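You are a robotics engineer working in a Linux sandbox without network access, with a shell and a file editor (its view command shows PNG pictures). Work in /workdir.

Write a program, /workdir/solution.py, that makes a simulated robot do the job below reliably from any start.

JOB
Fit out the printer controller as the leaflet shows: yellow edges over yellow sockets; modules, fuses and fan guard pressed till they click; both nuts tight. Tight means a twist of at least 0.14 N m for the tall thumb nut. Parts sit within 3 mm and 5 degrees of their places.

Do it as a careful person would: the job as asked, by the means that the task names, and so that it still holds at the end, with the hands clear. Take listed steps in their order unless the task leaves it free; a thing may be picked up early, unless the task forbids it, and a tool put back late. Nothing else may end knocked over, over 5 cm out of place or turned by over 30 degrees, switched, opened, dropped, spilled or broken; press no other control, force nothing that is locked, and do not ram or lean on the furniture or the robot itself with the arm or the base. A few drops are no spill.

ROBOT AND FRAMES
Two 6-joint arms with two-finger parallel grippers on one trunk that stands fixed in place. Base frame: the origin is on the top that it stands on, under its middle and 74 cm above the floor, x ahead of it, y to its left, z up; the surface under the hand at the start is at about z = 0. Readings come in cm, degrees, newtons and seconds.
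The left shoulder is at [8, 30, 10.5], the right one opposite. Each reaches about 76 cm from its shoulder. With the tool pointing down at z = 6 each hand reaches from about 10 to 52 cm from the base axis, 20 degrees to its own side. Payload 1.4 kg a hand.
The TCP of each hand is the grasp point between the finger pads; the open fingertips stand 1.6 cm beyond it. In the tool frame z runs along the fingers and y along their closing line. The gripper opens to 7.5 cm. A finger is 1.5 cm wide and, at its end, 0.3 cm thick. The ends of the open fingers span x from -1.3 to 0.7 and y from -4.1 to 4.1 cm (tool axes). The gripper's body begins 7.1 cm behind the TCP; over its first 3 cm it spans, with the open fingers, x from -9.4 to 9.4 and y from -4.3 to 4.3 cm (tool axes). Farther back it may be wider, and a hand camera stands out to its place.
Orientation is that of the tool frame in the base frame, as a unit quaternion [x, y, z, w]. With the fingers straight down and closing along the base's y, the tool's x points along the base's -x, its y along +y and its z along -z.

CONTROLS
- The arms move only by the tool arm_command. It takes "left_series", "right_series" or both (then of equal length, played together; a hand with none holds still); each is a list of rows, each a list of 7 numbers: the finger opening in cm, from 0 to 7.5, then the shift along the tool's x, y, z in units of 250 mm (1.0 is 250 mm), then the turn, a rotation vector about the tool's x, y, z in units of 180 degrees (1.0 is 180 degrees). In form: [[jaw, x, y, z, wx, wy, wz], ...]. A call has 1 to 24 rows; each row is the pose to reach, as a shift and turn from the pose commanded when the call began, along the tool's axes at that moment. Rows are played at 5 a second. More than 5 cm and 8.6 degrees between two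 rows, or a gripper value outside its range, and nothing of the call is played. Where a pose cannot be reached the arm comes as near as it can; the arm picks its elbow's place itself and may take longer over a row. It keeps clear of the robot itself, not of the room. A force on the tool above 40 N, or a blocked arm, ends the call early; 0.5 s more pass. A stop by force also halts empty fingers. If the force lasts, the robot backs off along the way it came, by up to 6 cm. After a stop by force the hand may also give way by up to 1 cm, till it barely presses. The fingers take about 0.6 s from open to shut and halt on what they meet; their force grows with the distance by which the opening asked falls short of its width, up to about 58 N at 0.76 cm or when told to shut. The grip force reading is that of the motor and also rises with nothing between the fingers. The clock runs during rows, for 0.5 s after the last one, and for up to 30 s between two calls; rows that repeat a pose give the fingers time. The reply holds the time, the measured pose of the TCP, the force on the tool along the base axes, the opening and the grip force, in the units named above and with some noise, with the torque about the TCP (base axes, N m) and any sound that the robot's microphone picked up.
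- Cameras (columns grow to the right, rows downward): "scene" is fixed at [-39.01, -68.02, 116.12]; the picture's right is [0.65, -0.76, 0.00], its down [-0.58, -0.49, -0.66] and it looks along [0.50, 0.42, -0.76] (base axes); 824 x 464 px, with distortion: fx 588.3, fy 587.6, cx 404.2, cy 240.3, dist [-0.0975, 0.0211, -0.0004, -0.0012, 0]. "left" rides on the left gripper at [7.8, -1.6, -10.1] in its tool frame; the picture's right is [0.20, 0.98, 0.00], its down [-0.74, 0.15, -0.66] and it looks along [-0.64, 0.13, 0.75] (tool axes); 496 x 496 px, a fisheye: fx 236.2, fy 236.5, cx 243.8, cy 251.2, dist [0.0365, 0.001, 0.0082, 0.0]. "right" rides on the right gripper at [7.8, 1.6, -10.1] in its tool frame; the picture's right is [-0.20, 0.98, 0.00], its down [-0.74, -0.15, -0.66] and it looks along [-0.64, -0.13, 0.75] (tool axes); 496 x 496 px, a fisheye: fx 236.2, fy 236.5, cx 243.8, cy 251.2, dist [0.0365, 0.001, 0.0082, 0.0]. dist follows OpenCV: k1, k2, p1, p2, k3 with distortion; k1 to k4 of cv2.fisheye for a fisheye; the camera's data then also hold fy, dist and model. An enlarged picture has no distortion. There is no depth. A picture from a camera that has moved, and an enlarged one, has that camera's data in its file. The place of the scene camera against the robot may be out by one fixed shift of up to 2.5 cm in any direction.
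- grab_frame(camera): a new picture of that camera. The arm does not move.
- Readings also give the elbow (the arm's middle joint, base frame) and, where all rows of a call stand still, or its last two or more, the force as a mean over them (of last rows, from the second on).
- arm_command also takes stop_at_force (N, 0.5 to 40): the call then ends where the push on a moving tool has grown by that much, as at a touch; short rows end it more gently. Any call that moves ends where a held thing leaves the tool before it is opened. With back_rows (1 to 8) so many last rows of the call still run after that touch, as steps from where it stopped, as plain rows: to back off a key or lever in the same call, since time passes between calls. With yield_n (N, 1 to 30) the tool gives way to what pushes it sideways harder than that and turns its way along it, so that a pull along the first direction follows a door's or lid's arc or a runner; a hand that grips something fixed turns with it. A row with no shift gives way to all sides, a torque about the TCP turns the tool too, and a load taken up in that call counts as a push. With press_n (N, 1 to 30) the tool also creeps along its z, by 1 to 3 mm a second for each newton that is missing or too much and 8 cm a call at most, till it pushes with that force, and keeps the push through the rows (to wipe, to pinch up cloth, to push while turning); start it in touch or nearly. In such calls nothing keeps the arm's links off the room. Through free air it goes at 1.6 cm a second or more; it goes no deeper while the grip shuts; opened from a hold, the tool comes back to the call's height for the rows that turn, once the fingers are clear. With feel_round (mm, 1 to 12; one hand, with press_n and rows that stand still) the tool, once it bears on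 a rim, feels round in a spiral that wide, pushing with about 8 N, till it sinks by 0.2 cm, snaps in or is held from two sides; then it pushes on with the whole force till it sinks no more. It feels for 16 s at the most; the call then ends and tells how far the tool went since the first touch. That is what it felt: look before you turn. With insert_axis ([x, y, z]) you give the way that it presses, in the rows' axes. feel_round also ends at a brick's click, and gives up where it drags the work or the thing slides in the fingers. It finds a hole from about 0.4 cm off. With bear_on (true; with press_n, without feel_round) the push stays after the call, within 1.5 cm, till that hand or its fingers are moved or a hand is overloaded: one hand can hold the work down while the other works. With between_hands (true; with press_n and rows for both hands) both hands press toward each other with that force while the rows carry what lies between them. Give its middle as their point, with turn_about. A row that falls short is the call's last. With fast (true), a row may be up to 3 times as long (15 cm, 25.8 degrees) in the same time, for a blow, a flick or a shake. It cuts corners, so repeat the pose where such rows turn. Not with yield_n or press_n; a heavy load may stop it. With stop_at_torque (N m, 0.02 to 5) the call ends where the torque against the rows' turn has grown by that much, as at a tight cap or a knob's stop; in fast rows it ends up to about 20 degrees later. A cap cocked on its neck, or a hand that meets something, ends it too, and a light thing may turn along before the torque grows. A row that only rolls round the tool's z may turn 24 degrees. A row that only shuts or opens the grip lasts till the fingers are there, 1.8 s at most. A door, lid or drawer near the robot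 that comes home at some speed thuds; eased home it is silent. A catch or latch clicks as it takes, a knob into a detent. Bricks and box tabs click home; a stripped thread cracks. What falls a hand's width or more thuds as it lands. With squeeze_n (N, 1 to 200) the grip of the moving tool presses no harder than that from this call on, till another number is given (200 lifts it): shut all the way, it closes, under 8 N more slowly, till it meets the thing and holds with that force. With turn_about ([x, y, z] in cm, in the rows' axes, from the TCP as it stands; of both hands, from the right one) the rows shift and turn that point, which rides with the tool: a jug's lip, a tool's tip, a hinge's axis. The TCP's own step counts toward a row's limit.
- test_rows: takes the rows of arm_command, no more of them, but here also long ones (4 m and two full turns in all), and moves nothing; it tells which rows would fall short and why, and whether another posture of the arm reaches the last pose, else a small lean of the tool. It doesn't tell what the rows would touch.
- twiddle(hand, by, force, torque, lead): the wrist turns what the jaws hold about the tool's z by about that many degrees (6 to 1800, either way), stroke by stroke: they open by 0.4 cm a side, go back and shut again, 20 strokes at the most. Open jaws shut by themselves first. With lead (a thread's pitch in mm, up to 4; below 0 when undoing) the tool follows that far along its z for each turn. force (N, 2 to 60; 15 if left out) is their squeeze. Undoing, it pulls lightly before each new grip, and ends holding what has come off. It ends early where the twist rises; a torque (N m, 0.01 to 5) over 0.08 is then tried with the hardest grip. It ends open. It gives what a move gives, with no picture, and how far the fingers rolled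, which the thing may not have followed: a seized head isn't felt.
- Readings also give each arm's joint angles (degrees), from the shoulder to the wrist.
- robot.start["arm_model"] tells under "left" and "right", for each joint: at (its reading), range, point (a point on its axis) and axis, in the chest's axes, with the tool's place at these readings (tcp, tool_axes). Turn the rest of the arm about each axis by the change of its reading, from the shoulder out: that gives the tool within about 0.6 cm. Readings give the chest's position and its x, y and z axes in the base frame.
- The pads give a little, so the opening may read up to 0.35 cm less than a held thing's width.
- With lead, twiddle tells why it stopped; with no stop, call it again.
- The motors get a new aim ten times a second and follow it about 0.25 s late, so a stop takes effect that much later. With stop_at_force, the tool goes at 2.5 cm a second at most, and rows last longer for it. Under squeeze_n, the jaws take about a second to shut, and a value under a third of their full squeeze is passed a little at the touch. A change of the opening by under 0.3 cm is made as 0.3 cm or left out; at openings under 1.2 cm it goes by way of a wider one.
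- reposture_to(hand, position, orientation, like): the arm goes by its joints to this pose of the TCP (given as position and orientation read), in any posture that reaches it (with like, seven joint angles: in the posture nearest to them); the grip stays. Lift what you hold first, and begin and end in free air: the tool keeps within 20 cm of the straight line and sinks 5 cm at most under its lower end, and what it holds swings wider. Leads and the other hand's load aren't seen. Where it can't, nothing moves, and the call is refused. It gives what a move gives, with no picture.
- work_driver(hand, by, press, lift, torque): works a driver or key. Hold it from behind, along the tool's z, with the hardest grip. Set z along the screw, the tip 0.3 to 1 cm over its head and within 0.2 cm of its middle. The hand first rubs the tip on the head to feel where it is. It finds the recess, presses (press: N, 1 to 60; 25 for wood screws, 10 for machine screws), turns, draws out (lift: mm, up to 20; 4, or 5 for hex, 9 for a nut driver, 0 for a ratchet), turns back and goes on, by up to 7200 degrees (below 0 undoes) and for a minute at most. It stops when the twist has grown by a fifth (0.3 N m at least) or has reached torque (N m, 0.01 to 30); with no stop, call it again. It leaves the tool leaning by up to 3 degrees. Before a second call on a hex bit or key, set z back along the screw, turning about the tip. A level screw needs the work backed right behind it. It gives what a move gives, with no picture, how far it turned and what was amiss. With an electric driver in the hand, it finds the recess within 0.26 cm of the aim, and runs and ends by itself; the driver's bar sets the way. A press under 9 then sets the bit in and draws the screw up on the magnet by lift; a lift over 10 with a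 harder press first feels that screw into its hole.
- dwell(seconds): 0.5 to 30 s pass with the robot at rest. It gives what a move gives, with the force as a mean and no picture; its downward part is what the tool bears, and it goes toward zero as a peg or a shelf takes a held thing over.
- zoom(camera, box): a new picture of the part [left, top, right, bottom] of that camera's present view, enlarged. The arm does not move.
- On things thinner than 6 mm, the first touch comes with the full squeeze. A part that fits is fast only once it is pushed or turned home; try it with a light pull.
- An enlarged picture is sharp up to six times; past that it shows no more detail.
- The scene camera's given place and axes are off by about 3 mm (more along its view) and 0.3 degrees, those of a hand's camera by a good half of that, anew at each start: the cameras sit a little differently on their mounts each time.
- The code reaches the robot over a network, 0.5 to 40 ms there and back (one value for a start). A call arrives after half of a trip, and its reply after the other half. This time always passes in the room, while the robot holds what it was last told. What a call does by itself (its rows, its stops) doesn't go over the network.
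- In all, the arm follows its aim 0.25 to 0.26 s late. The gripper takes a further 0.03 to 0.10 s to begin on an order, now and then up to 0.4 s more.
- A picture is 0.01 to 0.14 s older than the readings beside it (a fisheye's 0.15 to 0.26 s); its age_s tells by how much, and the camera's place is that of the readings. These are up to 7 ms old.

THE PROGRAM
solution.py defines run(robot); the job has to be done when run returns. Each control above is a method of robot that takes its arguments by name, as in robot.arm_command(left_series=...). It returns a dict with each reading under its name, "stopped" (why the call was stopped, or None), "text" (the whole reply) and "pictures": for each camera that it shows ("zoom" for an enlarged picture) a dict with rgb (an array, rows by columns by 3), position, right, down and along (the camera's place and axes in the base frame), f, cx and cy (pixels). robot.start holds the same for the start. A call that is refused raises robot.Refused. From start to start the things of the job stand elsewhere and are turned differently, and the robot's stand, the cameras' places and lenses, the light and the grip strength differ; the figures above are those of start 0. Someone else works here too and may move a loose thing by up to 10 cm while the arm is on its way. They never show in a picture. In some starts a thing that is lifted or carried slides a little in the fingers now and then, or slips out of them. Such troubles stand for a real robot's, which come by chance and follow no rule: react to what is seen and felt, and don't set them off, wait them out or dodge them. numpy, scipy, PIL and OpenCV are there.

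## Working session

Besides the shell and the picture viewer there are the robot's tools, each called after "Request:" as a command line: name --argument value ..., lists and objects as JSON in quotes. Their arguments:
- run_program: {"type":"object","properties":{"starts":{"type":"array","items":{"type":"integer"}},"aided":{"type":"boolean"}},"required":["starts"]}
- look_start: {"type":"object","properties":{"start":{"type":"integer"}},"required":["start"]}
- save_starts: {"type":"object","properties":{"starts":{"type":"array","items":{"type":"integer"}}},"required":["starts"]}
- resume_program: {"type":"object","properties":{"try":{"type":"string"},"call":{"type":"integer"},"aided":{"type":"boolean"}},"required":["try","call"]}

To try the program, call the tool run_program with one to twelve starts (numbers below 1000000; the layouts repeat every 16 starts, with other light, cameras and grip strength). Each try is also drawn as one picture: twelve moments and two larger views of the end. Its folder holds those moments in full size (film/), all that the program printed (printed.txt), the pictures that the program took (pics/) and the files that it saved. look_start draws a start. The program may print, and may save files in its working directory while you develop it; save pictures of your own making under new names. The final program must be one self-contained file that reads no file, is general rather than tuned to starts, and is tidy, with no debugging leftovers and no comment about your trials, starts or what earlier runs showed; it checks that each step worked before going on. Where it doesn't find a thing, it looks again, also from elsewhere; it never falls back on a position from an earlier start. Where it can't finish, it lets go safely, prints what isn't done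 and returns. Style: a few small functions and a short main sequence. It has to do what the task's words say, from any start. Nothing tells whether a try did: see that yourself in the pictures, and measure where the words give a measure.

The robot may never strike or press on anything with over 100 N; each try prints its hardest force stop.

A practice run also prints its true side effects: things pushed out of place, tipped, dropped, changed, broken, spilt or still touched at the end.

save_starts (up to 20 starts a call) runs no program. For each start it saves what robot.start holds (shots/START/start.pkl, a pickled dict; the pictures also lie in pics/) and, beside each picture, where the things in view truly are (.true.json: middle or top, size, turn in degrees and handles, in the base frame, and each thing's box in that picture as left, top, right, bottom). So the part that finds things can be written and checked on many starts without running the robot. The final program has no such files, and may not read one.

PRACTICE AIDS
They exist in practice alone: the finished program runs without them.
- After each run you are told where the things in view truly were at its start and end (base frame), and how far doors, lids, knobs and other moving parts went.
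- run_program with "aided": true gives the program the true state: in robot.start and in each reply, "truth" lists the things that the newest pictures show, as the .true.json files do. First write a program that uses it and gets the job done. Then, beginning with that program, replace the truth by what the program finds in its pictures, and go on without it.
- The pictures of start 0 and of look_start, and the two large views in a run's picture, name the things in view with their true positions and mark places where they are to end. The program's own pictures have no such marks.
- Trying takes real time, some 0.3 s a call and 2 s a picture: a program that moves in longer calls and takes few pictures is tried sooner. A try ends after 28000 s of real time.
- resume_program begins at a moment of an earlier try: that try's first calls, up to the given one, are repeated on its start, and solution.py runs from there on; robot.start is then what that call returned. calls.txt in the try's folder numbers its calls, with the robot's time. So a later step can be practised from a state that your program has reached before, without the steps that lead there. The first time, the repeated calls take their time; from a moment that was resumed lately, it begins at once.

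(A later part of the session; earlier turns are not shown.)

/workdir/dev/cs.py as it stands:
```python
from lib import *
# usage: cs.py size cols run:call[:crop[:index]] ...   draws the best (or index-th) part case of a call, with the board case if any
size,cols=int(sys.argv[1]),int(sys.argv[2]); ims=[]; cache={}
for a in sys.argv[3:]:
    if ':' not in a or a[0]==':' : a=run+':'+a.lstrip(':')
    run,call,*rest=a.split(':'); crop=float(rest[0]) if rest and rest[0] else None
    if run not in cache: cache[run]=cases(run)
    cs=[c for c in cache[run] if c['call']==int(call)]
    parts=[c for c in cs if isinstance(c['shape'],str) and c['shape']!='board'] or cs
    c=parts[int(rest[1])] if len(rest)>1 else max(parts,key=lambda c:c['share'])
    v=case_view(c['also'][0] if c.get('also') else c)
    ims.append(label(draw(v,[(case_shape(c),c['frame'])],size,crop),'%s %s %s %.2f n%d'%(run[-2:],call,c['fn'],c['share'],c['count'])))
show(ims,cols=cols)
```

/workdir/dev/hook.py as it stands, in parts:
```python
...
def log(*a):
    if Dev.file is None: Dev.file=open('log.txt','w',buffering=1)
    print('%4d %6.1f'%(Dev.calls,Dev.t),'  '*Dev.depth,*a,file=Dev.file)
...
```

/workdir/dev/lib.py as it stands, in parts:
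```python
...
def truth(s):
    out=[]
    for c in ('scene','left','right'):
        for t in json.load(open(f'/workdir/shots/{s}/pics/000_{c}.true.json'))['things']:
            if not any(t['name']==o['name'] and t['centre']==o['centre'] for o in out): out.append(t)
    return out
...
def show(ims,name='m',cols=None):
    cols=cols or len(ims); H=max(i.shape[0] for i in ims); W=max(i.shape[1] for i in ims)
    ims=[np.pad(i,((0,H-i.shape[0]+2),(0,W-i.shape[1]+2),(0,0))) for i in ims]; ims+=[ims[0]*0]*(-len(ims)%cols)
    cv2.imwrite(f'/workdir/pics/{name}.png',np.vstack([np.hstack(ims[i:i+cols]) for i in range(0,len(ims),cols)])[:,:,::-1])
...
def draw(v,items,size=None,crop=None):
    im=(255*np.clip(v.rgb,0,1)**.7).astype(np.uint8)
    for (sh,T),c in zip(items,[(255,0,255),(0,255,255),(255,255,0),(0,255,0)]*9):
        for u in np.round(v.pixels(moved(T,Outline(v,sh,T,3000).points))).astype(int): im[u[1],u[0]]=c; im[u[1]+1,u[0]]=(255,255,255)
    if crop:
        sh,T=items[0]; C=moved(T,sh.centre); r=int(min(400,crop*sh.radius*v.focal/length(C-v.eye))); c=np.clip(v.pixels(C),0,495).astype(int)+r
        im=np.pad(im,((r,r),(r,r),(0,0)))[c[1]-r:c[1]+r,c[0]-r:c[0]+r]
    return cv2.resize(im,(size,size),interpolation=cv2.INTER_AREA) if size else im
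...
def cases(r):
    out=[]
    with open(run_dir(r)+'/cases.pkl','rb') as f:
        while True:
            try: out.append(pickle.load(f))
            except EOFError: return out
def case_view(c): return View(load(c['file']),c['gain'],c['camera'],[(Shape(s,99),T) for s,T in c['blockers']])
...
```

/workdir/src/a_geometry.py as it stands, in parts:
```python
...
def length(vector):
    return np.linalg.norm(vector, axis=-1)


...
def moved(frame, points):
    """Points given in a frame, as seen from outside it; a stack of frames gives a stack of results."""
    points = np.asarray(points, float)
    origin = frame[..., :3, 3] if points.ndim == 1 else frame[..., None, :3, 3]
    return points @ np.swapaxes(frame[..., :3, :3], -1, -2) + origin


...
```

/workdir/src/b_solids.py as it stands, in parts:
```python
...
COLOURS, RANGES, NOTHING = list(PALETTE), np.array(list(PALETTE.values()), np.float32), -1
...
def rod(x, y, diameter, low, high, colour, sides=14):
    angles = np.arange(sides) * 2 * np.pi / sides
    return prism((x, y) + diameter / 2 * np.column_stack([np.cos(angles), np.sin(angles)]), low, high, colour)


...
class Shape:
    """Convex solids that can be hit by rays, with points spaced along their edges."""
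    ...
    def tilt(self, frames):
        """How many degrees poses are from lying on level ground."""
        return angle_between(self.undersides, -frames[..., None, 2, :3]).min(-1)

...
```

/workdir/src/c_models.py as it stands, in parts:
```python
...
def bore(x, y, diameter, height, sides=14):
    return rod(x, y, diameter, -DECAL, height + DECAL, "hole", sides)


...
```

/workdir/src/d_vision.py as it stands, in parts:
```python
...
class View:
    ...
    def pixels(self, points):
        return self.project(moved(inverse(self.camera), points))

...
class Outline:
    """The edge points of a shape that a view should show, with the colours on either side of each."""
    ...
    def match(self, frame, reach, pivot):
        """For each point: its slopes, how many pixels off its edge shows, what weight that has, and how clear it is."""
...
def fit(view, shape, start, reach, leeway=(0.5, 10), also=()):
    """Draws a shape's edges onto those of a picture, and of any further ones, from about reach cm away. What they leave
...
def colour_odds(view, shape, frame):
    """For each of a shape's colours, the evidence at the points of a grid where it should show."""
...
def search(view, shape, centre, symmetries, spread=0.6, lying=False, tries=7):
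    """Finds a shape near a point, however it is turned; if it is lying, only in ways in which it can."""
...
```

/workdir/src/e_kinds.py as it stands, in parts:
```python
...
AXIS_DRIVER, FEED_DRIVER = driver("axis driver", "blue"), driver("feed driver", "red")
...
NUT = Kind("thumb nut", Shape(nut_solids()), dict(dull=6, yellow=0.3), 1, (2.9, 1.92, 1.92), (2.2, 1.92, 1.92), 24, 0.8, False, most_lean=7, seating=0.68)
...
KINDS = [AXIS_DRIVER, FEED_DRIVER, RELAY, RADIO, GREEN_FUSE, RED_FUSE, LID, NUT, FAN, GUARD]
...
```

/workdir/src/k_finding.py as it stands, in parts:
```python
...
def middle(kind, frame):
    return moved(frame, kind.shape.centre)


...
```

View /workdir/pics/m.png

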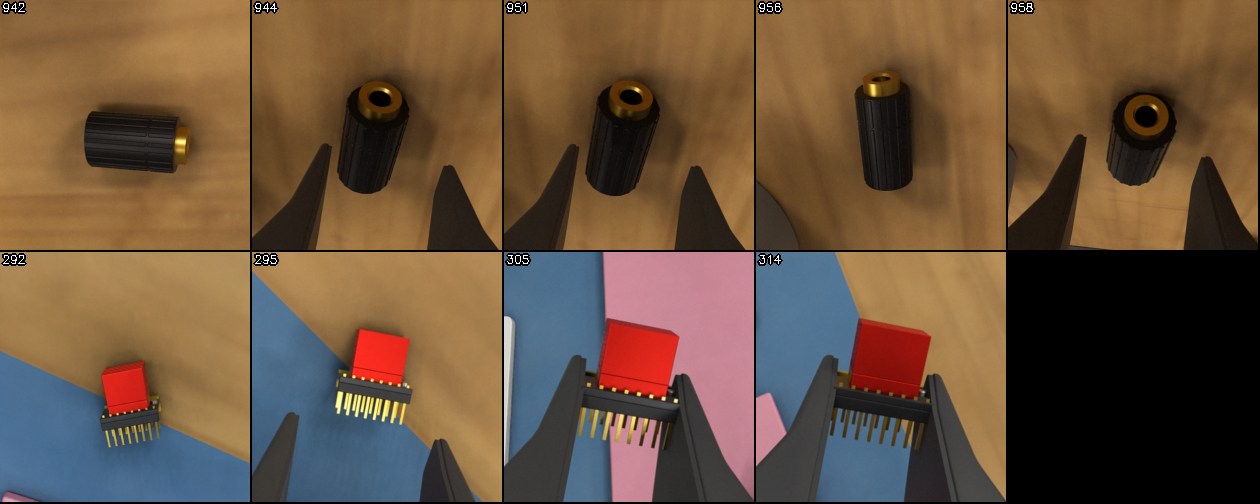

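```bash
cd /workdir; cat src/d_vision*
```

```text
# ---------------------------------------------------------------- finding a shape in a picture

CELLS, FINER = 28, 3  # a template's width in cells, and the pixels across a cell
OVERRUN = 0.8  # how much less an outer edge counts where the shape's own colour goes on beyond it


class View:
    """A picture, the pose of its camera and the shapes that are known to be in the way."""

    def __init__(self, picture, gain, camera, blockers=()):
        self.rgb = (picture["rgb"] * (gain / 255)).astype(np.float32)
        self.focal, self.middle, self.fisheye = picture["f"], np.array([picture["cx"], picture["cy"]]), picture.get("dist")
        self.camera, self.blockers, self.blurs = camera, list(blockers), {}

    @property
    def eye(self):
        return self.camera[:3, 3]

    def pixels(self, points):
        return self.project(moved(inverse(self.camera), points))

    def project(self, local):
        if self.fisheye is None:
            return self.middle + self.focal * local[..., :2] / np.maximum(local[..., 2:], 1e-3)
        angle = np.arctan2(length(local[..., :2]), local[..., 2]).clip(0, 1.6)[..., None]
        return self.middle + self.focal * unit(local[..., :2]) * angle * np.polyval([*self.fisheye[::-1], 1], angle ** 2)

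    def shows(self, points, margin=3):
        """Which points are in the picture and not hidden by a blocker."""
        pixels, flat = self.pixels(points), points.reshape(-1, 3)
        shown = ((pixels > margin) & (pixels < np.array(self.rgb.shape[1::-1]) - 1 - margin)).all(-1)
        for shape, frame in self.blockers:
            rays = (flat - self.eye) @ frame[:3, :3]
            shown &= (shape.cast(moved(inverse(frame), self.eye), rays)[0] > 1).reshape(shown.shape)
        return shown

    def sample(self, pixels, step):
        """The colours at pixels that lie about a step apart."""
        level = max(0, round(2 * np.log2(max(step, 1))))
        if level not in self.blurs:
            self.blurs[level] = cv2.GaussianBlur(self.rgb, (0, 0), 0.6 * 2 ** (level / 2))
        return cv2.remap(self.blurs[level], pixels.astype(np.float32), None, cv2.INTER_LINEAR, borderMode=cv2.BORDER_REPLICATE)

    def facing(self, point):
        """Axes that look from the camera straight at a point."""
        return frame_along(point - self.eye, self.camera[:3, 0])


def grid(count, step):
    """A square of points about the origin of the xy plane."""
    line = (np.arange(count) - (count - 1) / 2) * step
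    return np.stack([*np.meshgrid(line, line), np.zeros((count, count))], -1)


def pooled(image):
    return cv2.resize(image, None, fx=1 / FINER, fy=1 / FINER, interpolation=cv2.INTER_AREA).reshape(
        len(image) // FINER, len(image) // FINER, -1)


def evidence(rgb):
    """For each colour, the log odds that a pixel shows it rather than some background."""
    alike = likeness(rgb, RANGES)
    odds = np.log((alike + 0.03) / ((alike * BACKGROUND).max(-1, keepdims=True) + 0.03))
    return odds * (np.array(COLOURS) != "hole")


def patch(view, frame, cell, cells, colours):
    """Evidence of colours and of edge directions in a square that faces the camera."""
    points = moved(frame, grid(cells * FINER, cell / FINER))
    rgb = view.sample(view.pixels(points), cell / FINER * view.focal / length(frame[:3, 3] - view.eye))
    across, down = (cv2.Sobel(rgb ** 0.75, -1, *order) / 8 for order in ((1, 0), (0, 1)))
    edges = np.dstack([(across ** 2 - down ** 2).sum(2), 2 * (across * down).sum(2)])
    edges = cv2.GaussianBlur(edges / (length(edges)[..., None] + 0.02 ** 2), (0, 0), 0.6 * FINER)
    shown = view.shows(moved(frame, grid(cells, cell)))
    return pooled(np.dstack([evidence(rgb)[..., colours], edges])) * shown[..., None]


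def open_edges(shape, eye, among):
    """Those of some edge points that the shape doesn't hide itself."""
    rays = shape.points[among] - eye
    return among[(1 - shape.cast(eye, rays)[0]) * length(rays) < 0.012]


def template(shape, frame, distance, cell):
    """What patch() should show of a shape that has this pose in the patch's frame."""
    eye, back = np.array([0, 0, -distance]), inverse(frame)
    hit = shape.cast(moved(back, eye), (grid(CELLS * 2, cell / 2) - eye).reshape(-1, 3) @ frame[:3, :3])[1]
    cover = (hit[:, None] == np.unique(shape.colours)).reshape(CELLS, 2, CELLS, 2, -1).mean((1, 3))
    shown = open_edges(shape, moved(back, eye), shape.facing_edges(moved(back, eye)))
    start, end = (moved(frame, shape.points[shown] + share * shape.tangents[shown]) - eye for share in (0, 0.01))
    start, end = (points[:, :2] / points[:, 2:] * distance / cell + CELLS / 2 for points in (start, end))
    inside = ((start > 0) & (start < CELLS)).all(1)
    direction = (end - start)[inside] @ (1, 1j)
    edges = np.zeros((CELLS, CELLS), complex)
    np.add.at(edges, tuple(start[inside].astype(int).T[::-1]), -(direction / (abs(direction) + 1e-9)) ** 2)
    edges *= 6 / np.maximum(abs(edges), 1)
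    return np.dstack([cover, edges.real, edges.imag]).astype(np.float32)


def best_shifts(view, shape, templates, frame, cell, spread):
    """For each template its best score, and where in the frame's plane it lies then."""
    side = 2 * int(np.ceil(spread / cell)) + 1
    features = patch(view, frame, cell, CELLS + side - 1, np.unique(shape.colours))
    windows = np.lib.stride_tricks.sliding_window_view(features, templates.shape[1:])
    scores = templates.reshape(len(templates), -1) @ windows.reshape(side ** 2, -1).T
    return scores.max(1), grid(side, cell).reshape(-1, 3)[scores.argmax(1)]


class Outline:
    """The edge points of a shape that a view should show, with the colours on either side of each."""

    def __init__(self, view, shape, frame, most=700):
        eye = moved(inverse(frame), view.eye)
        among = shape.facing_edges(eye)
        among = among[view.shows(moved(frame, shape.points[among]), 5)]
        self.thinning = len(among) // (2 * most) + 1
        among = open_edges(shape, eye, among[:: self.thinning])
        self.view, self.points, self.tangents = view, shape.points[among], shape.tangents[among]
        rays = self.points - eye
        aside = unit(np.cross(self.tangents, rays)) * length(rays)[:, None] * 1.5 / view.focal
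        sides = shape.cast(eye, np.concatenate([rays - aside, rays + aside]))[1].reshape(2, -1)
        self.ranges = RANGES[np.where(sides == NOTHING, sides[::-1], sides)][:, :, None, None]
        self.bare = (sides == NOTHING)[..., None]

    def match(self, frame, reach, pivot):
        """For each point: its slopes, how many pixels off its edge shows, what weight that has, and how clear it is."""
        pixels = self.view.pixels(moved(frame, self.points))
        tangents = unit(self.view.pixels(moved(frame, self.points + 0.01 * self.tangents)) - pixels)
        normals, step = tangents[:, ::-1] * (1, -1), max(0.75, reach / 5)
        offsets = np.arange(-int(2 * reach / step) - 2, int(2 * reach / step) + 3) * step
        line = pixels[:, None] + offsets[:, None] * normals[:, None]
        one, other = (self.view.sample(line + side * max(step, 1) * tangents[:, None], step) for side in (-1, 1))
        rgb = (one + other) / 2
        across = length(np.gradient(rgb ** 0.75, axis=1)) * max(1, 1 / step)
        crossing = across > length(one ** 0.75 - other ** 0.75)
        peak = (across >= np.roll(across, 1, 1)) & (across > np.roll(across, -1, 1)) & (abs(offsets) < offsets[-2])
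        alike = np.array([np.roll(likeness(rgb, ranges)[..., 0], shift, 1) for ranges, shift in zip(self.ranges, (2, -2))])
        strength = peak * crossing * np.where(self.bare, 1, 0.25 + 0.75 * alike).prod(0) * across ** 2 / (across ** 2 + 0.018 ** 2)
        weights = strength * (1 - OVERRUN * self.bare * alike).prod(0) * np.exp(-0.5 * (offsets / reach) ** 2)
        rows, best = np.arange(len(pixels)), weights.argmax(1).clip(1, len(offsets) - 2)
        low, top, high = (across[rows, best + k] for k in (-1, 0, 1))
        found = offsets[best] + step * np.clip(0.5 * (low - high) / np.minimum(low - 2 * top + high, -1e-9), -0.5, 0.5)
        return self.slopes(frame, normals, pivot), found, weights[rows, best] ** 2 / (weights.sum(1) + 0.03), strength[rows, best]

    def slopes(self, frame, normals, pivot):
        """How many pixels each edge moves for a shift of the shape and for a turn about the pivot."""
        local = inverse(self.view.camera) @ frame
        points = moved(local, self.points)
        pull = np.column_stack([normals, -(normals * points[:, :2]).sum(1) / points[:, 2]]) @ local[:3, :3]
        pull *= self.view.focal / points[:, 2:]
        return np.hstack([pull, np.cross(self.points - pivot, pull)])


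@dataclass
class Sighting:
    frame: np.ndarray
    share: float = 0.0  # of the edge points that should show, how many were found
    count: int = 0

    @property
    def weight(self):
        return (self.share - 0.12) * self.count


def weightiest(sightings):
    return max(sightings, key=lambda sighting: sighting.weight)


def fit(view, shape, start, reach, leeway=(0.5, 10), also=()):
    """Draws a shape's edges onto those of a picture, and of any further ones, from about reach cm away. What they leave
    open stays within about the leeway (cm, degrees) of the start."""
    frame, stiffness = start, 1 / np.repeat([leeway[0], np.radians(leeway[1])], 3) ** 2
    first = max(2.0, reach * view.focal / length(moved(start, shape.centre) - view.eye))
    for count, reach in enumerate([*np.geomspace(first, 1.5, 7), 1.5]):
        if count % 3 == 0:
            outlines = [outline for each in (view, *also) if len((outline := Outline(each, shape, frame)).points) >= 12]
            if not outlines:
                return Sighting(start)
            pivot = pose(outlines[0].points.mean(0))
        slopes, found, weights, strength = map(np.concatenate, zip(*(outline.match(frame, reach, pivot[:3, 3]) for outline in outlines)))
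        home, change = to_twist(inverse(frame @ pivot) @ start @ pivot), np.zeros(6)
        for _ in range(5):
            weighted = slopes.T * (weights / (0.16 * reach ** 2 + (found - slopes @ change) ** 2))
            change = np.linalg.solve(weighted @ slopes + np.diag(stiffness), weighted @ found + stiffness * home)
        frame = frame @ pivot @ from_twist(change) @ inverse(pivot)
    return Sighting(frame, np.mean(strength * np.exp(-0.5 * (found - slopes @ change) ** 2)), len(found) * outlines[0].thinning)


def colour_odds(view, shape, frame):
    """For each of a shape's colours, the evidence at the points of a grid where it should show."""
    centre = moved(frame, shape.centre)
    points = moved(pose(centre) @ view.facing(centre), grid(36, shape.radius / 18))
    hit = shape.cast(moved(inverse(frame), view.eye), (points - view.eye).reshape(-1, 3) @ frame[:3, :3])[1]
    odds = evidence(view.sample(view.pixels(points), 2)).reshape(len(hit), -1)
    hit[~view.shows(points).ravel()] = NOTHING
    return [odds[hit == colour, colour] for colour in np.unique(shape.colours)]


def colour_match(view, shape, frame):
    return sum(map(np.sum, colour_odds(view, shape, frame))) / 3000


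def merit(view, shape, sighting):
    """A sighting's share of edges, less where one of the shape's colours fails to show."""
    return sighting.share + 0.1 * min([0.5] + [odds.mean() for odds in colour_odds(view, shape, sighting.frame) if len(odds) > 12])


def ranked(view, shape, sightings, oddness):
    """The sightings by how much of the picture they explain, the best first. Oddness gives the degrees by which a pose
    is otherwise than expected."""
    most = max(sighting.count for sighting in sightings) + 1
    return sorted(sightings, key=lambda s: oddness(s.frame) / 300 - s.weight / most - colour_match(view, shape, s.frame))


def track(view, shape, guesses, spread, focus=None, radius=None, leeway=(0.5, 10), tries=1):
    """Finds a shape within spread cm of one of some poses, judged by what lies within radius of its focus."""
    focus, cell = shape.centre if focus is None else focus, 2 * (radius or shape.radius) / CELLS
    centre = moved(guesses[0], focus)
    frame = pose(centre) @ view.facing(centre)
    templates = np.array([template(shape, inverse(frame) @ guess, length(centre - view.eye), cell) for guess in guesses])
    scores, shifts = best_shifts(view, shape, templates, frame, cell, spread)
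    starts = [pose(frame[:3, :3] @ shifts[k]) @ guesses[k] for k in np.argsort(-scores)[:tries]]
    return weightiest(fit(view, shape, start, cell, leeway) for start in starts)


def attitudes(count):
    """Turns that show a thing from evenly spread sides."""
    heights, angles = np.linspace(-1, 1, 2 * count + 1)[1::2], np.arange(count) * np.pi * (3 - np.sqrt(5))
    sides = np.column_stack([np.sqrt(1 - heights ** 2) * np.cos(angles), np.sqrt(1 - heights ** 2) * np.sin(angles), heights])
    return inverse(frame_along(sides, X + 0.01 * Y))


@functools.cache
def all_round(shape):
    frames = attitudes(140) @ pose(-shape.centre)
    return frames, np.array([template(shape, frame, 16, 2 * shape.radius / CELLS) for frame in frames])


def search(view, shape, centre, symmetries, spread=0.6, lying=False, tries=7):
    """Finds a shape near a point, however it is turned; if it is lying, only in ways in which it can."""
    frames, templates = all_round(shape)
    cell, found, starts = 2 * shape.radius / CELLS, [], []
    for spin in range(0, 360, 15):
        frame = pose(centre) @ view.facing(centre) @ turn(Z, spin)
        among = lying * shape.tilt(frame @ frames) < 35
        scores, shifts = best_shifts(view, shape, templates[among], frame, cell, spread)
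        found += zip(scores, frame @ pose(shifts) @ frames[among])
    for _, start in sorted(found, key=lambda entry: -entry[0])[:400]:
        start = shape.laid_level(start) if lying and len(starts) % 3 < 2 else start
        if len(starts) < tries and all(apart(start @ symmetries, other)[1].min() > 22 for other in starts):
            starts.append(start)
    oddness = shape.tilt if lying else lambda frame: 0
    rough = ranked(view, shape, [fit(view, shape, start, 1.3 * cell, (1, 15)) for start in starts], oddness)
    nudges = [turn(axis, 9, shape.centre) for axis in (X, -X, Y, -Y, Z, -Z)] + [turn(Z, 180)]
    starts = [sighting.frame for sighting in rough[:3]] + [rough[0].frame @ nudge for nudge in nudges]
    level = [track(view, shape, [shape.laid_level(rough[0].frame)], 1.0)] if lying else []
    return ranked(view, shape, rough[:1] + level + [fit(view, shape, start, cell, (1, 15)) for start in starts], oddness)[0]
```

```bash
cd /workdir; dev/lg 025_start30 244 247 '~' 100; cd dev; python cs.py 250 5 025_start24:942::0 :944::0 :944::1 :956::0 :958::0 025_start30:244::0 :247::0 :268::0 :292::0 :292::1
```

```text
244 ~ search drv <[29.85 4.92 1.55 z(-.60 .71 -.37)] .00>
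244 ~ search relay <[27.75 5.78 .44 z(.35 -.91 .22)] .01>
244 ~ search radio <[29.36 3.86 .66 z(-.83 .40 -.39)] .00>
244 ~ search nut <[29.53 6.38 -.79 z(-.37 .04 .93)] .01>
244 ~ search fan <[25.75 5.20 -.67 z(-.01 .03 -1.00)] .00>
247 ~ search drv <[31.81 12.43 -.82 z(-.09 -.10 .99)] .17>
247 ~ search relay <[29.85 12.50 .12 z(.98 .01 -.21)] .12>
247 ~ search radio <[31.41 12.45 -1.19 z(.93 -.05 .36)] .17>
247 ~ search nut <[31.17 12.31 .02 z(-.42 -.06 .90)] .27>
247 ~ search fan <[30.45 13.42 .75 z(.72 -.05 .69)] .04>
```

View /workdir/pics/m.png

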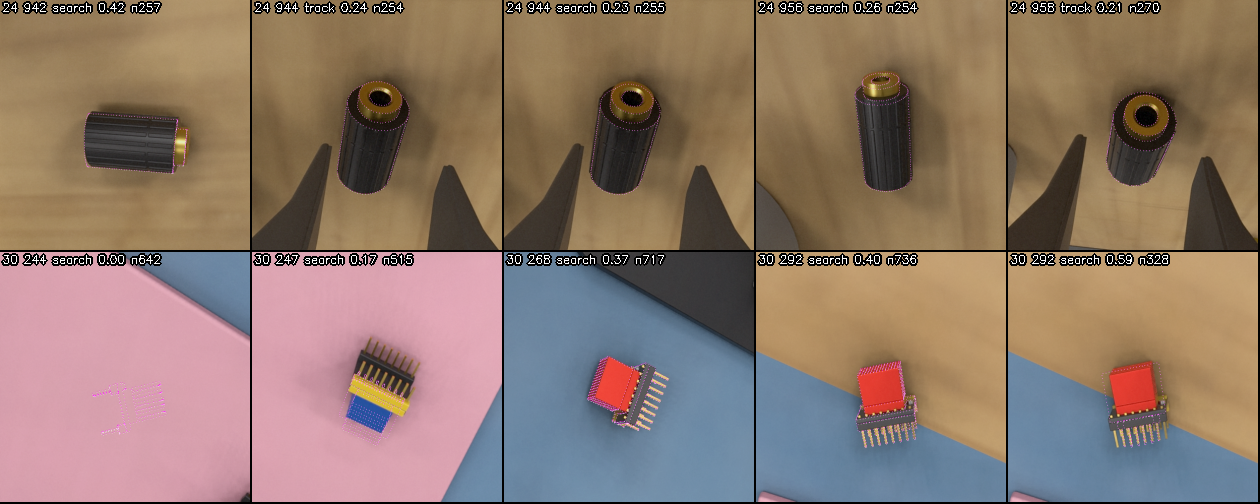

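```bash
cd /workdir/dev; export OMP_NUM_THREADS=1 OPENBLAS_NUM_THREADS=1; grep -n "^def rod\|^def bore\|^def box" -A8 ../src/b_solids.py | head -40; grep -n "class Shape" -A62 ../src/b_solids.py; cat > idstat.py <<'EOF'
from lib import *
import re
rows=[]
for r in sorted(glob.glob('/workdir/runs/025_*')):
    ids={}
    for l in open(r+'/log.txt'):
        m=re.match(r'\s*(\d+) .*= identify \((\w[\w ]*),',l)
        if m and m[2]!='None': ids[int(m[1])]=m[2]
    for c in cases(r):
        if c['fn']=='search' and ids.get(c['call'])==c['shape']:
            k=next(k for k in KINDS if k.name==c['shape']); v=case_view(c); o=colour_odds(v,k.shape,c['frame'])
            rows.append((k.name,r[-2:],c['call'],c['share'],{COLOURS[n]:(len(x),round(float(x.mean()),1) if len(x) else None) for n,x in zip(np.unique(k.shape.colours),o)}))
pickle.dump(rows,open('idstat.pkl','wb'))
for k in KINDS:
    t=next(iter(k.looks)); R=[r for r in rows if r[0]==k.name]
    print(k.name,len(R),'share',np.sort([r[3] for r in R])[:6],np.median([r[3] for r in R]).round(2))
    if t!='dull': print('   ',sorted([(r[4][t][1] or 0,r[4][t][0],r[1],r[2]) for r in R])[:7],'fewest',sorted(r[4][t][0] for r in R)[:4])
EOF
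python idstat.py
```

```text
42:def box(x, y, long, wide, low, high, colour, corner=0.0):
43-    outline = np.array([(1, 1), (-1, 1), (-1, -1), (1, -1)]) * (long / 2 - corner, wide / 2 - corner) + (x, y)
44-    if corner:
45-        angles = np.radians(np.arange(4)[:, None] * 90 + np.linspace(0, 90, 4))
46-        outline = outline[:, None] + corner * np.stack([np.cos(angles), np.sin(angles)], -1)
47-    return prism(outline.reshape(-1, 2), low, high, colour)
48-
49-
50:def rod(x, y, diameter, low, high, colour, sides=14):
51-    angles = np.arange(sides) * 2 * np.pi / sides
52-    return prism((x, y) + diameter / 2 * np.column_stack([np.cos(angles), np.sin(angles)]), low, high, colour)
53-
54-
55-def bar(start, end, radius):
56-    """A block about a line."""
57-    frame = frame_along(end - start, X + 0.3 * Y, start)
58-    return placed(frame, [rod(0, 0, 2.1 * radius, -radius, length(end - start) + radius, "dark", 8)])[0]
65:class Shape:
66-    """Convex solids that can be hit by rays, with points spaced along their edges."""
67-
68-    def __init__(self, solids, spacing=0.1):
69-        self.solids, self.spans = solids, []
70-        normals, anchors, corners, edges = [], [], [], []
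71-        for low, high, _ in solids:
72-            n, face, corner = len(low), len(normals), len(corners)
73-            self.spans.append(slice(face, face + n + 2))
74-            cap = unit(np.cross(low[1] - low[0], low[-1] - low[0]))
75-            normals += [*unit(np.cross(np.roll(low, -1, 0) - low, high - low)), -cap, cap]
76-            anchors += [*low, low[0], high[0]]
77-            corners += [*low, *high]
78-            for i, j in zip(range(n), np.roll(range(n), -1)):
79-                edges += [(corner + i, corner + j, face + i, face + n),
80-                          (corner + n + i, corner + n + j, face + i, face + n + 1),
81-                          (corner + j, corner + n + j, face + i, face + j)]
82-        self.normals, self.corners, edges = np.array(normals), np.array(corners), np.array(edges)
83-        self.offsets = (self.normals * anchors).sum(1)
84-        self.colours = np.array([COLOURS.index(solid[2]) for solid in solids])
85-        self.centre = (self.corners.min(0) + self.corners.max(0)) / 2
86-        self.radius, self.sizes = length(self.corners - self.centre).max(), np.ptp(self.corners, axis=0)
87-        self.bounds = box(*self.centre[:2], *self.sizes[:2], self.corners[:, 2].min(), self.corners[:, 2].max(), "dark")
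88-        counts = np.floor(length(self.corners[edges[:, 1]] - self.corners[edges[:, 0]]) / spacing + 0.7).astype(int)
89-        shares = np.concatenate([(np.arange(count) + 0.5) / max(count, 1) for count in counts])[:, None]
90-        start, end, *self.faces = np.repeat(edges, counts, axis=0).T
91-        along = self.corners[end] - self.corners[start]
92-        self.points, self.tangents = self.corners[start] + shares * along, unit(along)
93-        self.sharp = (self.normals[self.faces[0]] * self.normals[self.faces[1]]).sum(1) < 0.6
94-
95-    def cast(self, eye, rays):
96-        """For rays from one point: how many ray lengths away each hits, and the colour that it hits."""
97-        rays, normals = rays.T.astype(np.float32), self.normals.astype(np.float32)
98-        heights = (self.offsets - self.normals @ eye).astype(np.float32)[:, None]
99-        depth, colour = np.full(rays.shape[1], np.inf, np.float32), np.full(rays.shape[1], NOTHING)
100-        for span, paint in zip(self.spans, self.colours):
101-            slopes = normals[span] @ rays + np.float32(1e-12)
102-            steps = heights[span] / slopes
103-            enter, leave = np.where(slopes < 0, steps, -1e9).max(0), np.where(slopes > 0, steps, 1e9).min(0)
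104-            hit = (enter > 0) & (enter <= leave) & (enter < depth)
105-            depth[hit], colour[hit] = enter[hit], paint
106-        return depth, colour
107-
108-    def facing_edges(self, eye):
109-        """Indices of the edge points that make a line as seen from the eye, unless something hides them."""
110-        one, other = (self.normals @ eye > self.offsets)[np.array(self.faces)]
111-        return np.flatnonzero((one != other) | (one & other & self.sharp))
112-
113-    @functools.cached_property
114-    def undersides(self):
115-        """The directions that can point down while the shape lies on level ground, and not on a narrow edge."""
116-        planes = ConvexHull(self.corners).equations
117-        heights = -planes[:, :3] @ self.centre - planes[:, 3]
118-        feet = self.centre + planes[:, :3] * heights[:, None]
119-        return planes[((feet @ planes[:, :3].T + planes[:, 3]).max(1) < 0.03) & (heights < heights.min() + 1.05), :3]
120-
121-    def tilt(self, frames):
122-        """How many degrees poses are from lying on level ground."""
123-        return angle_between(self.undersides, -frames[..., None, 2, :3]).min(-1)
124-
125-    def laid_level(self, frame):
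126-        downs = self.undersides @ frame[:3, :3].T
127-        return turn_onto(downs[downs[:, 2].argmin()], -Z, moved(frame, self.centre)) @ frame
axis driver 57 share [0.37 0.37 0.4  0.4  0.41 0.41] 0.52
    [(-0.1, 234, '20', 317), (-0.1, 283, '30', 292), (-0.1, 292, '30', 268), (2.6, 289, '22', 257), (2.7, 264, '23', 93), (3.0, 278, '22', 84), (3.1, 217, '18', 198)] fewest [114, 122, 138, 153]
feed driver 20 share [0.38 0.4  0.42 0.42 0.42 0.43] 0.44
    [(3.3, 198, '23', 326), (3.3, 207, '20', 517), (3.3, 238, '25', 242), (3.3, 264, '22', 296), (3.3, 270, '24', 283), (3.4, 157, '18', 444), (3.4, 160, '18', 435)] fewest [152, 157, 160, 168]
relay 49 share [0.31 0.32 0.33 0.38 0.4  0.42] 0.5
radio 22 share [0.4  0.4  0.43 0.44 0.44 0.46] 0.54
    [(2.1, 313, '31', 489), (2.1, 340, '23', 624), (2.1, 383, '18', 194), (2.2, 306, '24', 568), (2.2, 318, '25', 441), (2.2, 322, '26', 521), (2.3, 278, '22', 60)] fewest [278, 294, 304, 306]
green fuse 12 share [0.51 0.52 0.53 0.54 0.55 0.6 ] 0.6
    [(1.6, 420, '23', 663), (1.6, 436, '35', 540), (1.7, 423, '25', 479), (1.8, 250, '24', 732), (1.8, 450, '27', 714), (2.4, 330, '24', 602), (2.6, 434, '26', 577)] fewest [250, 330, 419, 420]
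red fuse 31 share [0.35 0.38 0.41 0.41 0.45 0.47] 0.63
    [(1.9, 208, '18', 450), (2.8, 299, '20', 1008), (3.2, 449, '17', 577), (3.2, 467, '20', 1119), (3.3, 408, '27', 343), (3.3, 422, '23', 749), (3.3, 423, '20', 1051)] fewest [208, 275, 299, 299]
lid 7 share [0.77 0.79 0.82 0.83 0.85 0.88] 0.83
    [(1.4, 73, '31', 651), (1.5, 75, '35', 649), (1.6, 73, '25', 601), (1.7, 71, '23', 827), (1.8, 76, '17', 633), (1.9, 73, '20', 1166), (2.2, 72, '24', 901)] fewest [71, 72, 73, 73]
thumb nut 75 share [0.25 0.26 0.27 0.27 0.28 0.28] 0.41
fan 15 share [0.6  0.61 0.63 0.64 0.65 0.65] 0.67
fan guard 4 share [0.79 0.86 0.87 0.89] 0.86
    [(3.5, 523, '25', 1016), (3.5, 523, '35', 1111), (3.5, 528, '25', 1028), (3.5, 530, '20', 1707)] fewest [523, 523, 528, 530]
```

```bash
cd /workdir/dev; export OMP_NUM_THREADS=1 OPENBLAS_NUM_THREADS=1; cat > nutdim.py <<'EOF'
from lib import *
C=[]
for r in sorted(glob.glob('/workdir/runs/025_*')):
    best={}
    for c in cases(r):
        if c['shape']=='thumb nut' and c['share']>.21 and not c.get('also') and c['count']>150:
            if c['share']>best.get(c['call'],{'share':0})['share']: best[c['call']]=c
    L=list(best.values()); C+=L[::max(1,len(L)//5)] if len(L)>12 else []
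V=[(case_view(c),c['frame']) for c in C]; print(len(V))
def mk(p): D,H,d,h,b,ch=p; S=[rod(0,0,d,0,h,'yellow',24),rod(0,0,D,h,H-ch,'dark',32)]; 
def mk(p):
    D,H,d,h,b=p
    return Shape([rod(0,0,d,0,h,'yellow',24),rod(0,0,D,h,H,'dark',32),bore(0,0,b,H)])
def ev(p):
    sh=mk(p); return np.array([fit(v,sh,F,.1,(1,10)).share for v,F in V])
p=np.array([1.92,3.8,1.31,.4,.68]); e=ev(p); b=e.mean(); print(p,b,np.sort(e)[:12])
for step in (.06,.03):
  for i in (0,2,3,4):
    for s in (-1,1):
        while True:
            q=p.copy(); q[i]+=s*step; e=ev(q)
            if e.mean()>b+.001: p,b=q,e.mean(); print(p,round(b,3),np.sort(e)[:12],flush=True)
            else: break
EOF
timeout 560 python nutdim.py > nutdim.txt &
cat > d247.py <<'EOF'
from lib import *
c=[c for c in cases('025_start30') if c['call']==247][0]; v=case_view(c); k=AXIS_DRIVER
print({a:b for a,b in c.items() if a in('args','kw','fn')})
ims=[]
for cen in ((30.75,12,.9),(30.5,12,1.5),(30.2,12,1.5)):
  for tries in (7,14):
    s=search(v,k.shape,np.array(cen),k.symmetries,1.05,True,tries); print(cen,tries,round(s.share,2),middle(k,s.frame),s.frame[:3,2],k.shape.tilt(s.frame)); ims.append(draw(v,[(k.shape,s.frame)],200,1.6))
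print(v.eye,v.pixels(np.array((30.75,12,.9))))
show(ims)
EOF
python d247.py; wait; cat nutdim.txt; grep -n "def bore" -A4 ../src/*.py; python -c "
from lib import *
print([t['size'] for t in truth(1) if 'nut' in t['name']])"
```

```text
{'fn': 'search', 'args': (array([30.75, 12.25,  0.9 ]), array([[[1., 0., 0., 0.],
        [0., 1., 0., 0.],
        [0., 0., 1., 0.],
        [0., 0., 0., 1.]]]), np.float64(1.0427409730556423), True), 'kw': {}}
(30.75, 12, 0.9) 7 0.31 [30.42 12.24  1.17] [ 0.98 -0.06 -0.16] 0.6332511135225117
(30.75, 12, 0.9) 14 0.32 [30.44 12.24  1.15] [ 0.98 -0.06 -0.19] 1.2569543311261562
(30.5, 12, 1.5) 7 0.32 [30.42 12.24  1.17] [ 0.98 -0.06 -0.16] 0.6238268010702784
(30.5, 12, 1.5) 14 0.32 [30.42 12.24  1.17] [ 0.98 -0.06 -0.16] 0.6238268010702784
(30.2, 12, 1.5) 7 0.32 [30.44 12.24  1.15] [ 0.98 -0.06 -0.19] 1.2666952899662751
(30.2, 12, 1.5) 14 0.32 [30.44 12.24  1.15] [ 0.98 -0.06 -0.19] 1.2666952899662751
[21.16 10.19 18.99] [232.88 277.96]
49
[1.92 3.8  1.31 0.4  0.68] 0.43289969143935025 [0.21 0.21 0.21 0.21 0.22 0.22 0.23 0.25 0.26 0.27 0.28 0.3 ]
../src/c_models.py:36:def bore(x, y, diameter, height, sides=14):
../src/c_models.py-37-    return rod(x, y, diameter, -DECAL, height + DECAL, "hole", sides)
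../src/c_models.py-38-
../src/c_models.py-39-
../src/c_models.py-40-def nut_solids():
[[1.9, 1.9, 3.8]]
```

View /workdir/pics/m.png

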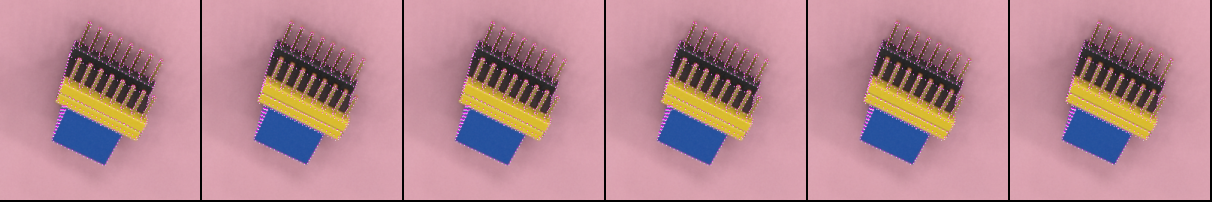

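```bash
cd /workdir/dev; export OMP_NUM_THREADS=1; python - <<'EOF'
from lib import *
C=cases('025_start24'); ims=[]
for call in (944,956,958):
    c=max([c for c in C if c['call']==call and c['shape']=='thumb nut'],key=lambda c:c['share']); v=case_view(c); F=c['frame']
    o=Outline(v,NUT.shape,F); sl,found,w,st=o.match(F,1.5,o.points.mean(0)); px=v.pixels(moved(F,o.points))
    cen=px.mean(0).astype(int); R=130; im=(255*np.clip(v.rgb,0,1)**.6).astype(np.uint8)[cen[1]-R:cen[1]+R,cen[0]-80:cen[0]+80]; im=cv2.resize(im,None,fx=2.6,fy=2.6,interpolation=cv2.INTER_CUBIC)
    for p,f,s in zip(px,found,st):
        q=((p-cen+(80,R)+.5)*2.6).astype(int); cv2.circle(im,tuple(map(int,q)),1,(0,255,0) if s*np.exp(-.5*f*f)>.4 else (255,0,0) if s>.4 else (0,120,255),-1)
    ims.append(im); print(call,c['share'],v.focal/length(middle(NUT,F)-v.eye),(o.bare.any(0)).mean())
show(ims)
EOF
```

```text
944 0.2371547884257058 58.5083301568916 0.547244094488189
956 0.26299406161325006 46.76178805006223 0.5984251968503937
958 0.2232002445007214 59.09672453212586 0.5111111111111111
```

View /workdir/pics/m.png

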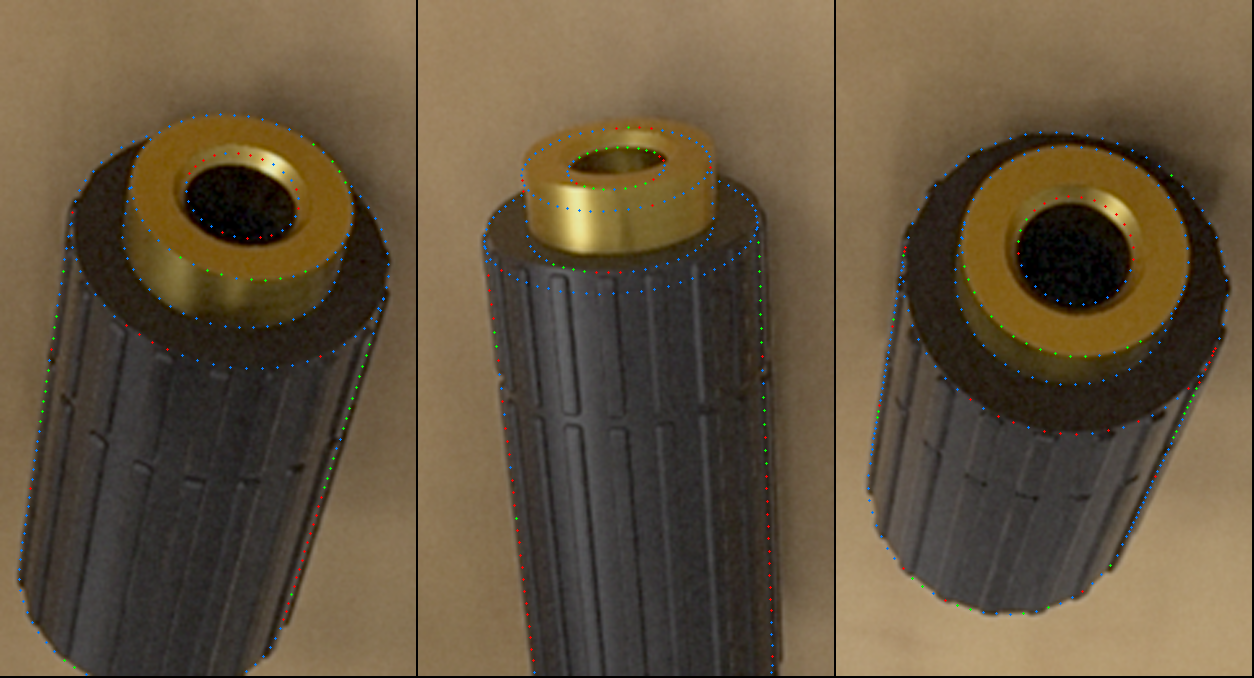

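```bash
cd /workdir; dev/lg 025_start27 766 822 '^\d+ (~ (track|search)|= ident|inspect|take_hold|SETB|lay|hand_o|[lr] )' 100 | head -62; dev/lg 025_start20 898 1000 '^\d+ (take_hold|SETB|lay|hand_o)' 100;  dev/lg 025_start23 733 775 '^\d+ (take_hold|SETB|lay|hand_o)' 100; dev/lg 025_start20 680 700 '^\d+ (take_hold|SETB|lay|hand_o)' 100;  dev/lg 025_start25 1013 1026 '^\d+ (take_hold|SETB|lay|hand_o|[lr] )' 100
```

```text
766 ~ track shape <[33.94 9.74 -.05 z(.02 .02 1.00)] .46>
766 ~ track green fuse <[30.64 4.13 1.88 z(.01 .02 1.00)] .70>
766 ~ track green fuse <[31.51 3.95 1.39 z(-.08 .01 1.00)] .62>
766 inspect left red fuse [46.22 19.97 .57]
767 r 22 j1.19 g1.20 f0 p [26.44 -39.94 23.2] F [1 -1 2]
768 l 19 j2.87 g2.88 f0 p [41.34 22.5 11.37] F [-2 0 0]
770 ~ search red fuse <[45.50 19.81 .06 z(.98 .14 .11)] .66>
770 ~ search feed driver <[46.87 19.37 -.20 z(-.36 .23 .90)] .14>
770 = identify (red fuse, [45.50 19.81 .06 z(.98 .14 .11)])
771 l 17 j3.30 g3.27 f0 p [44.57 19.18 4.4] F [0 1 2]
771 take_hold left red fuse [45.50 19.81 .06 z(.98 .14 .11)] 1.90
772 ~ track red fuse <[45.35 19.69 .13 z(.99 .13 .04)] .60>
773 l 6 j3.30 g3.27 f0 p [45.2 19.37 3.22] F [-3 0 -1]
774 ~ track red fuse <[45.35 19.84 .16 z(.99 .14 .04)] .59>
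775 l 7 j3.30 g3.27 f0 p [45.34 19.58 1.71] F [-3 1 5]
776 l 6 j3.30 g3.27 f0 p [45.35 19.58 1.67] F [-4 1 7]
777 l 2 j.00 g1.77 f50 p [45.44 19.48 1.69] F [-4 0 8]
778 l 2 j.00 g1.77 f50 p [45.44 19.48 1.69] F [-4 1 8]
779 l 7 j.00 g1.77 f50 p [45.58 19.33 4.38] F [1 0 -1]
780 ~ track red fuse <[45.59 19.59 2.68 z(.99 .14 .07)] .49>
780 hand_over left (-1.00, -5.60, 1.53)
781 l 16 j.00 g1.77 f50 p [16.3 -.1 10.83] F [2 -1 0]
782 ~ track red fuse <[17.01 -.35 8.99 z(.49 -.72 .49)] .57>
783 r 19 j1.90 g1.89 f0 p [19.26 -5.55 12.09] F [0 -1 1]
783 take_hold right red fuse [17.00 -.37 9.02 z(.48 -.72 .49)] .50
784 ~ track red fuse <[16.97 .35 8.42 z(.51 -.76 .40)] .50>
785 r 7 j1.90 g1.89 f0 p [18.36 -3.11 10.57] F [-2 -1 1]
786 ~ track red fuse <[17.00 .35 8.45 z(.51 -.76 .40)] .51>
787 r 7 j1.90 g1.89 f0 p [17.31 -1.74 9.9] F [-1 -3 -1]
788 r 6 j1.90 g1.89 f0 p [17.75 -1.64 9.88] F [1 -2 0]
789 r 2 j.00 g.00 f39 p [17.92 -1.47 9.96] F [2 -1 0]
790 r 2 j1.90 g1.89 f0 p [18.06 -1.55 9.83] F [2 0 -1]
791 r 7 j1.90 g1.89 f0 p [19.34 -4.87 11.67] F [-1 0 -1]
791 SETBACK the fingers didnt meet a part
792 l 2 j.00 g1.77 f50 p [16.35 -.03 10.79] F [0 -1 -1]
793 ~ track red fuse <[17.05 -.23 8.99 z(.47 -.73 .49)] .54>
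793 hand_over left (-1.00, -5.60, 1.53)
794 r 19 j1.90 g1.89 f0 p [26.53 -39.77 22.85] F [0 1 1]
795 l 9 j.00 g1.77 f50 p [18.63 -5.41 12.22] F [-1 1 -1]
796 ~ track red fuse <[18.96 -6.51 10.39 z(.52 -.69 .51)] .51>
797 r 18 j1.90 g1.89 f0 p [21.38 -11.59 13.83] F [0 0 0]
797 take_hold right red fuse [18.96 -6.61 10.45 z(.52 -.69 .51)] .50
798 ~ track red fuse <[18.43 -6.05 10.25 z(.54 -.72 .44)] .51>
799 r 7 j1.90 g1.89 f0 p [19.87 -9.18 12.45] F [2 0 0]
800 ~ track red fuse <[18.57 -5.80 9.99 z(.52 -.73 .45)] .49>
801 r 7 j1.90 g1.89 f0 p [18.97 -7.9 11.43] F [2 -3 1]
802 r 6 j1.90 g1.89 f0 p [19.16 -7.88 11.36] F [-3 -3 0]
803 r 2 j.00 g.00 f38 p [19.45 -7.6 11.48] F [0 -1 1] stopped in row 2 (right hand) the held thing l
804 r 2 j1.90 g1.89 f0 p [19.43 -7.75 11.29] F [0 -2 0]
805 r 7 j1.90 g1.89 f0 p [20.53 -10.85 13.5] F [-1 0 0]
805 SETBACK the fingers didnt meet a part
806 l 2 j.00 g1.77 f50 p [18.63 -5.12 12.04] F [0 0 1]
807 ~ track red fuse <[18.95 -6.23 10.21 z(.52 -.70 .49)] .52>
807 hand_over left (-1.00, -5.60, 1.53)
808 r 18 j1.90 g1.89 f0 p [26.16 -40.01 22.74] F [1 0 -1]
809 l 10 j.00 g1.77 f50 p [34.39 -11.22 11.99] F [-3 2 0]
810 ~ track red fuse <[35.35 -12.98 10.41 z(.11 -.59 .80)] .42>
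811 r 14 j1.90 g1.89 f0 p [34.78 -17.19 15.9] F [-2 -1 0]
811 take_hold right red fuse [35.35 -13.07 10.50 z(.10 -.59 .80)] .50
812 ~ track red fuse <[34.92 -12.02 9.61 z(.13 -.70 .70)] .41>
812 ~ search red fuse <[35.10 -11.87 9.41 z(.11 -.71 .70)] .43>
813 r 7 j1.90 g1.89 f0 p [34.31 -15.07 13.66] F [2 0 1]
903 take_hold left red fuse [45.69 7.65 .26 z(.94 -.35 -.01)] 1.90
914 hand_over left (-1.00, -5.60, 1.53)
917 take_hold right red fuse [25.25 -11.04 10.13 z(.13 -.85 .51)] .50
925 SETBACK the fingers didnt meet a part
927 hand_over left (-1.00, -5.60, 1.53)
931 take_hold right red fuse [31.94 -21.21 10.01 z(-.40 -.69 .60)] .50
939 SETBACK the fingers didnt meet a part
941 hand_over left (-1.00, -5.60, 1.53)
945 take_hold right red fuse [32.09 -23.23 12.61 z(-.36 -.78 .52)] .50
953 SETBACK the fingers didnt meet a part
955 hand_over left (-1.00, -5.60, 1.53)
961 take_hold right red fuse [28.84 -12.44 14.84 z(-.52 -.83 .21)] 1.90
962 SETBACK the arm cant make a move
964 SETBACK the arm cant make a move
966 hand_over left (-1.00, -5.60, 1.53)
970 take_hold right red fuse [35.73 -23.38 9.17 z(-.71 -.33 .62)] 1.90
978 SETBACK the fingers didnt meet a part
980 hand_over left (-1.00, -5.60, 1.53)
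984 take_hold right red fuse [35.68 -23.35 10.17 z(-.70 -.34 .63)] 1.90
998 SETBACK stopped in row 4 (left hand) the force on the tool passed its limit at 41 N (the reading
738 take_hold left red fuse [43.89 20.57 .09 z(.99 .02 .12)] 1.90
746 SETBACK the fingers didnt meet a part
750 take_hold left red fuse [44.23 21.18 .12 z(.98 .16 .08)] 1.90
759 hand_over left (-1.00, -5.60, 1.53)
762 take_hold right red fuse [26.17 -13.82 9.10 z(.06 -.65 .76)] .50
770 SETBACK the fingers didnt meet a part
772 hand_over left (-1.00, -5.60, 1.53)
690 take_hold left relay [41.30 6.71 1.28 z(.23 -.97 .01)] 1.87
699 SETBACK the fingers didnt meet a part
1014 r 19 j4.69 g4.70 f0 p [12.12 -43.5 11.54] F [2 -1 1]
1017 r 7 j5.60 g5.59 f0 p [10.7 -44.11 5.06] F [0 0 1]
1017 take_hold right fan guard [12.01 -43.28 .16 z(.02 .02 1.00)] 4.20
1019 r 6 j5.60 g5.59 f0 p [11. -43.91 3.77] F [0 -2 0]
1021 r 7 j5.60 g5.59 f0 p [11.08 -43.82 3.33] F [-1 0 0]
1022 r 7 j5.60 g5.59 f0 p [11.1 -43.91 3.23] F [0 0 1]
1023 r 2 j.00 g.00 f39 p [11.09 -43.91 3.22] F [0 -1 0]
1024 r 2 j5.60 g5.56 f0 p [11.06 -43.92 3.22] F [0 1 0]
1025 r 7 j5.60 g5.56 f0 p [10.34 -44.22 7.19] F [0 0 0]
1025 SETBACK the fingers didnt meet a part
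1026 r 8 j5.60 g5.56 f0 p [11.67 -42.74 13.07] F [0 -1 -1]
```

```bash
cd /workdir/dev; python cs.py 250 5 025_start27:782 :786 :800 :814 :831 025_start20:916 :920 :934 025_start31:545 025_start25:1020; grep -n "def fuse_solids" -A6 ../src/c_models.py; dev/lg 2>/dev/null; cd ..; dev/lg 025_start25 1013 1032 '~ (track|search)|= ident' 100
```

```text
31:def fuse_solids(colour):
32-    blades = [box(0, y, 0.06, 0.53, 0, 0.63, "light") for y in (0.47, -0.47)]
33-    return blades + [box(0, 0, 0.38, 1.9, 0.63, 1.58, colour), box(0, 0, 0.5, 1.9, 1.58, 1.875, colour)]
34-
35-
36-def bore(x, y, diameter, height, sides=14):
37-    return rod(x, y, diameter, -DECAL, height + DECAL, "hole", sides)
1013 ~ track shape <[33.92 -.01 -.13 z(.01 .00 1.00)] .81>
1013 ~ track fan <[34.30 -.01 6.18 z(.01 -.01 1.00)] .75>
1013 ~ track fan <[34.29 -.14 6.19 z(.01 -.01 1.00)] .86>
1016 ~ search fan guard <[12.02 -43.27 .96 z(-.02 -.02 -1.00)] .86>
1016 = identify (fan guard, [12.01 -43.28 .16 z(.02 .02 1.00)])
1018 ~ track fan guard <[12.02 -43.30 .19 z(.02 .02 1.00)] .82>
1020 ~ track fan guard <[12.07 -43.30 .19 z(.02 .02 1.00)] .81>
1028 ~ search fan guard <[11.99 -43.34 .22 z(.02 .02 1.00)] .87>
1028 = identify (fan guard, [12.01 -43.34 .17 z(.02 .02 1.00)])
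1031 ~ track fan guard <[12.01 -43.23 .17 z(.02 .01 1.00)] .87>Traceback (most recent call last):
  File "/workdir/dev/cs.py", line 10, in <module>
    c=parts[int(rest[1])] if len(rest)>1 else max(parts,key=lambda c:c['share'])
                                              ~~~^^^^^^^^^^^^^^^^^^^^^^^^^^^^^^^
ValueError: max() iterable argument is empty
```

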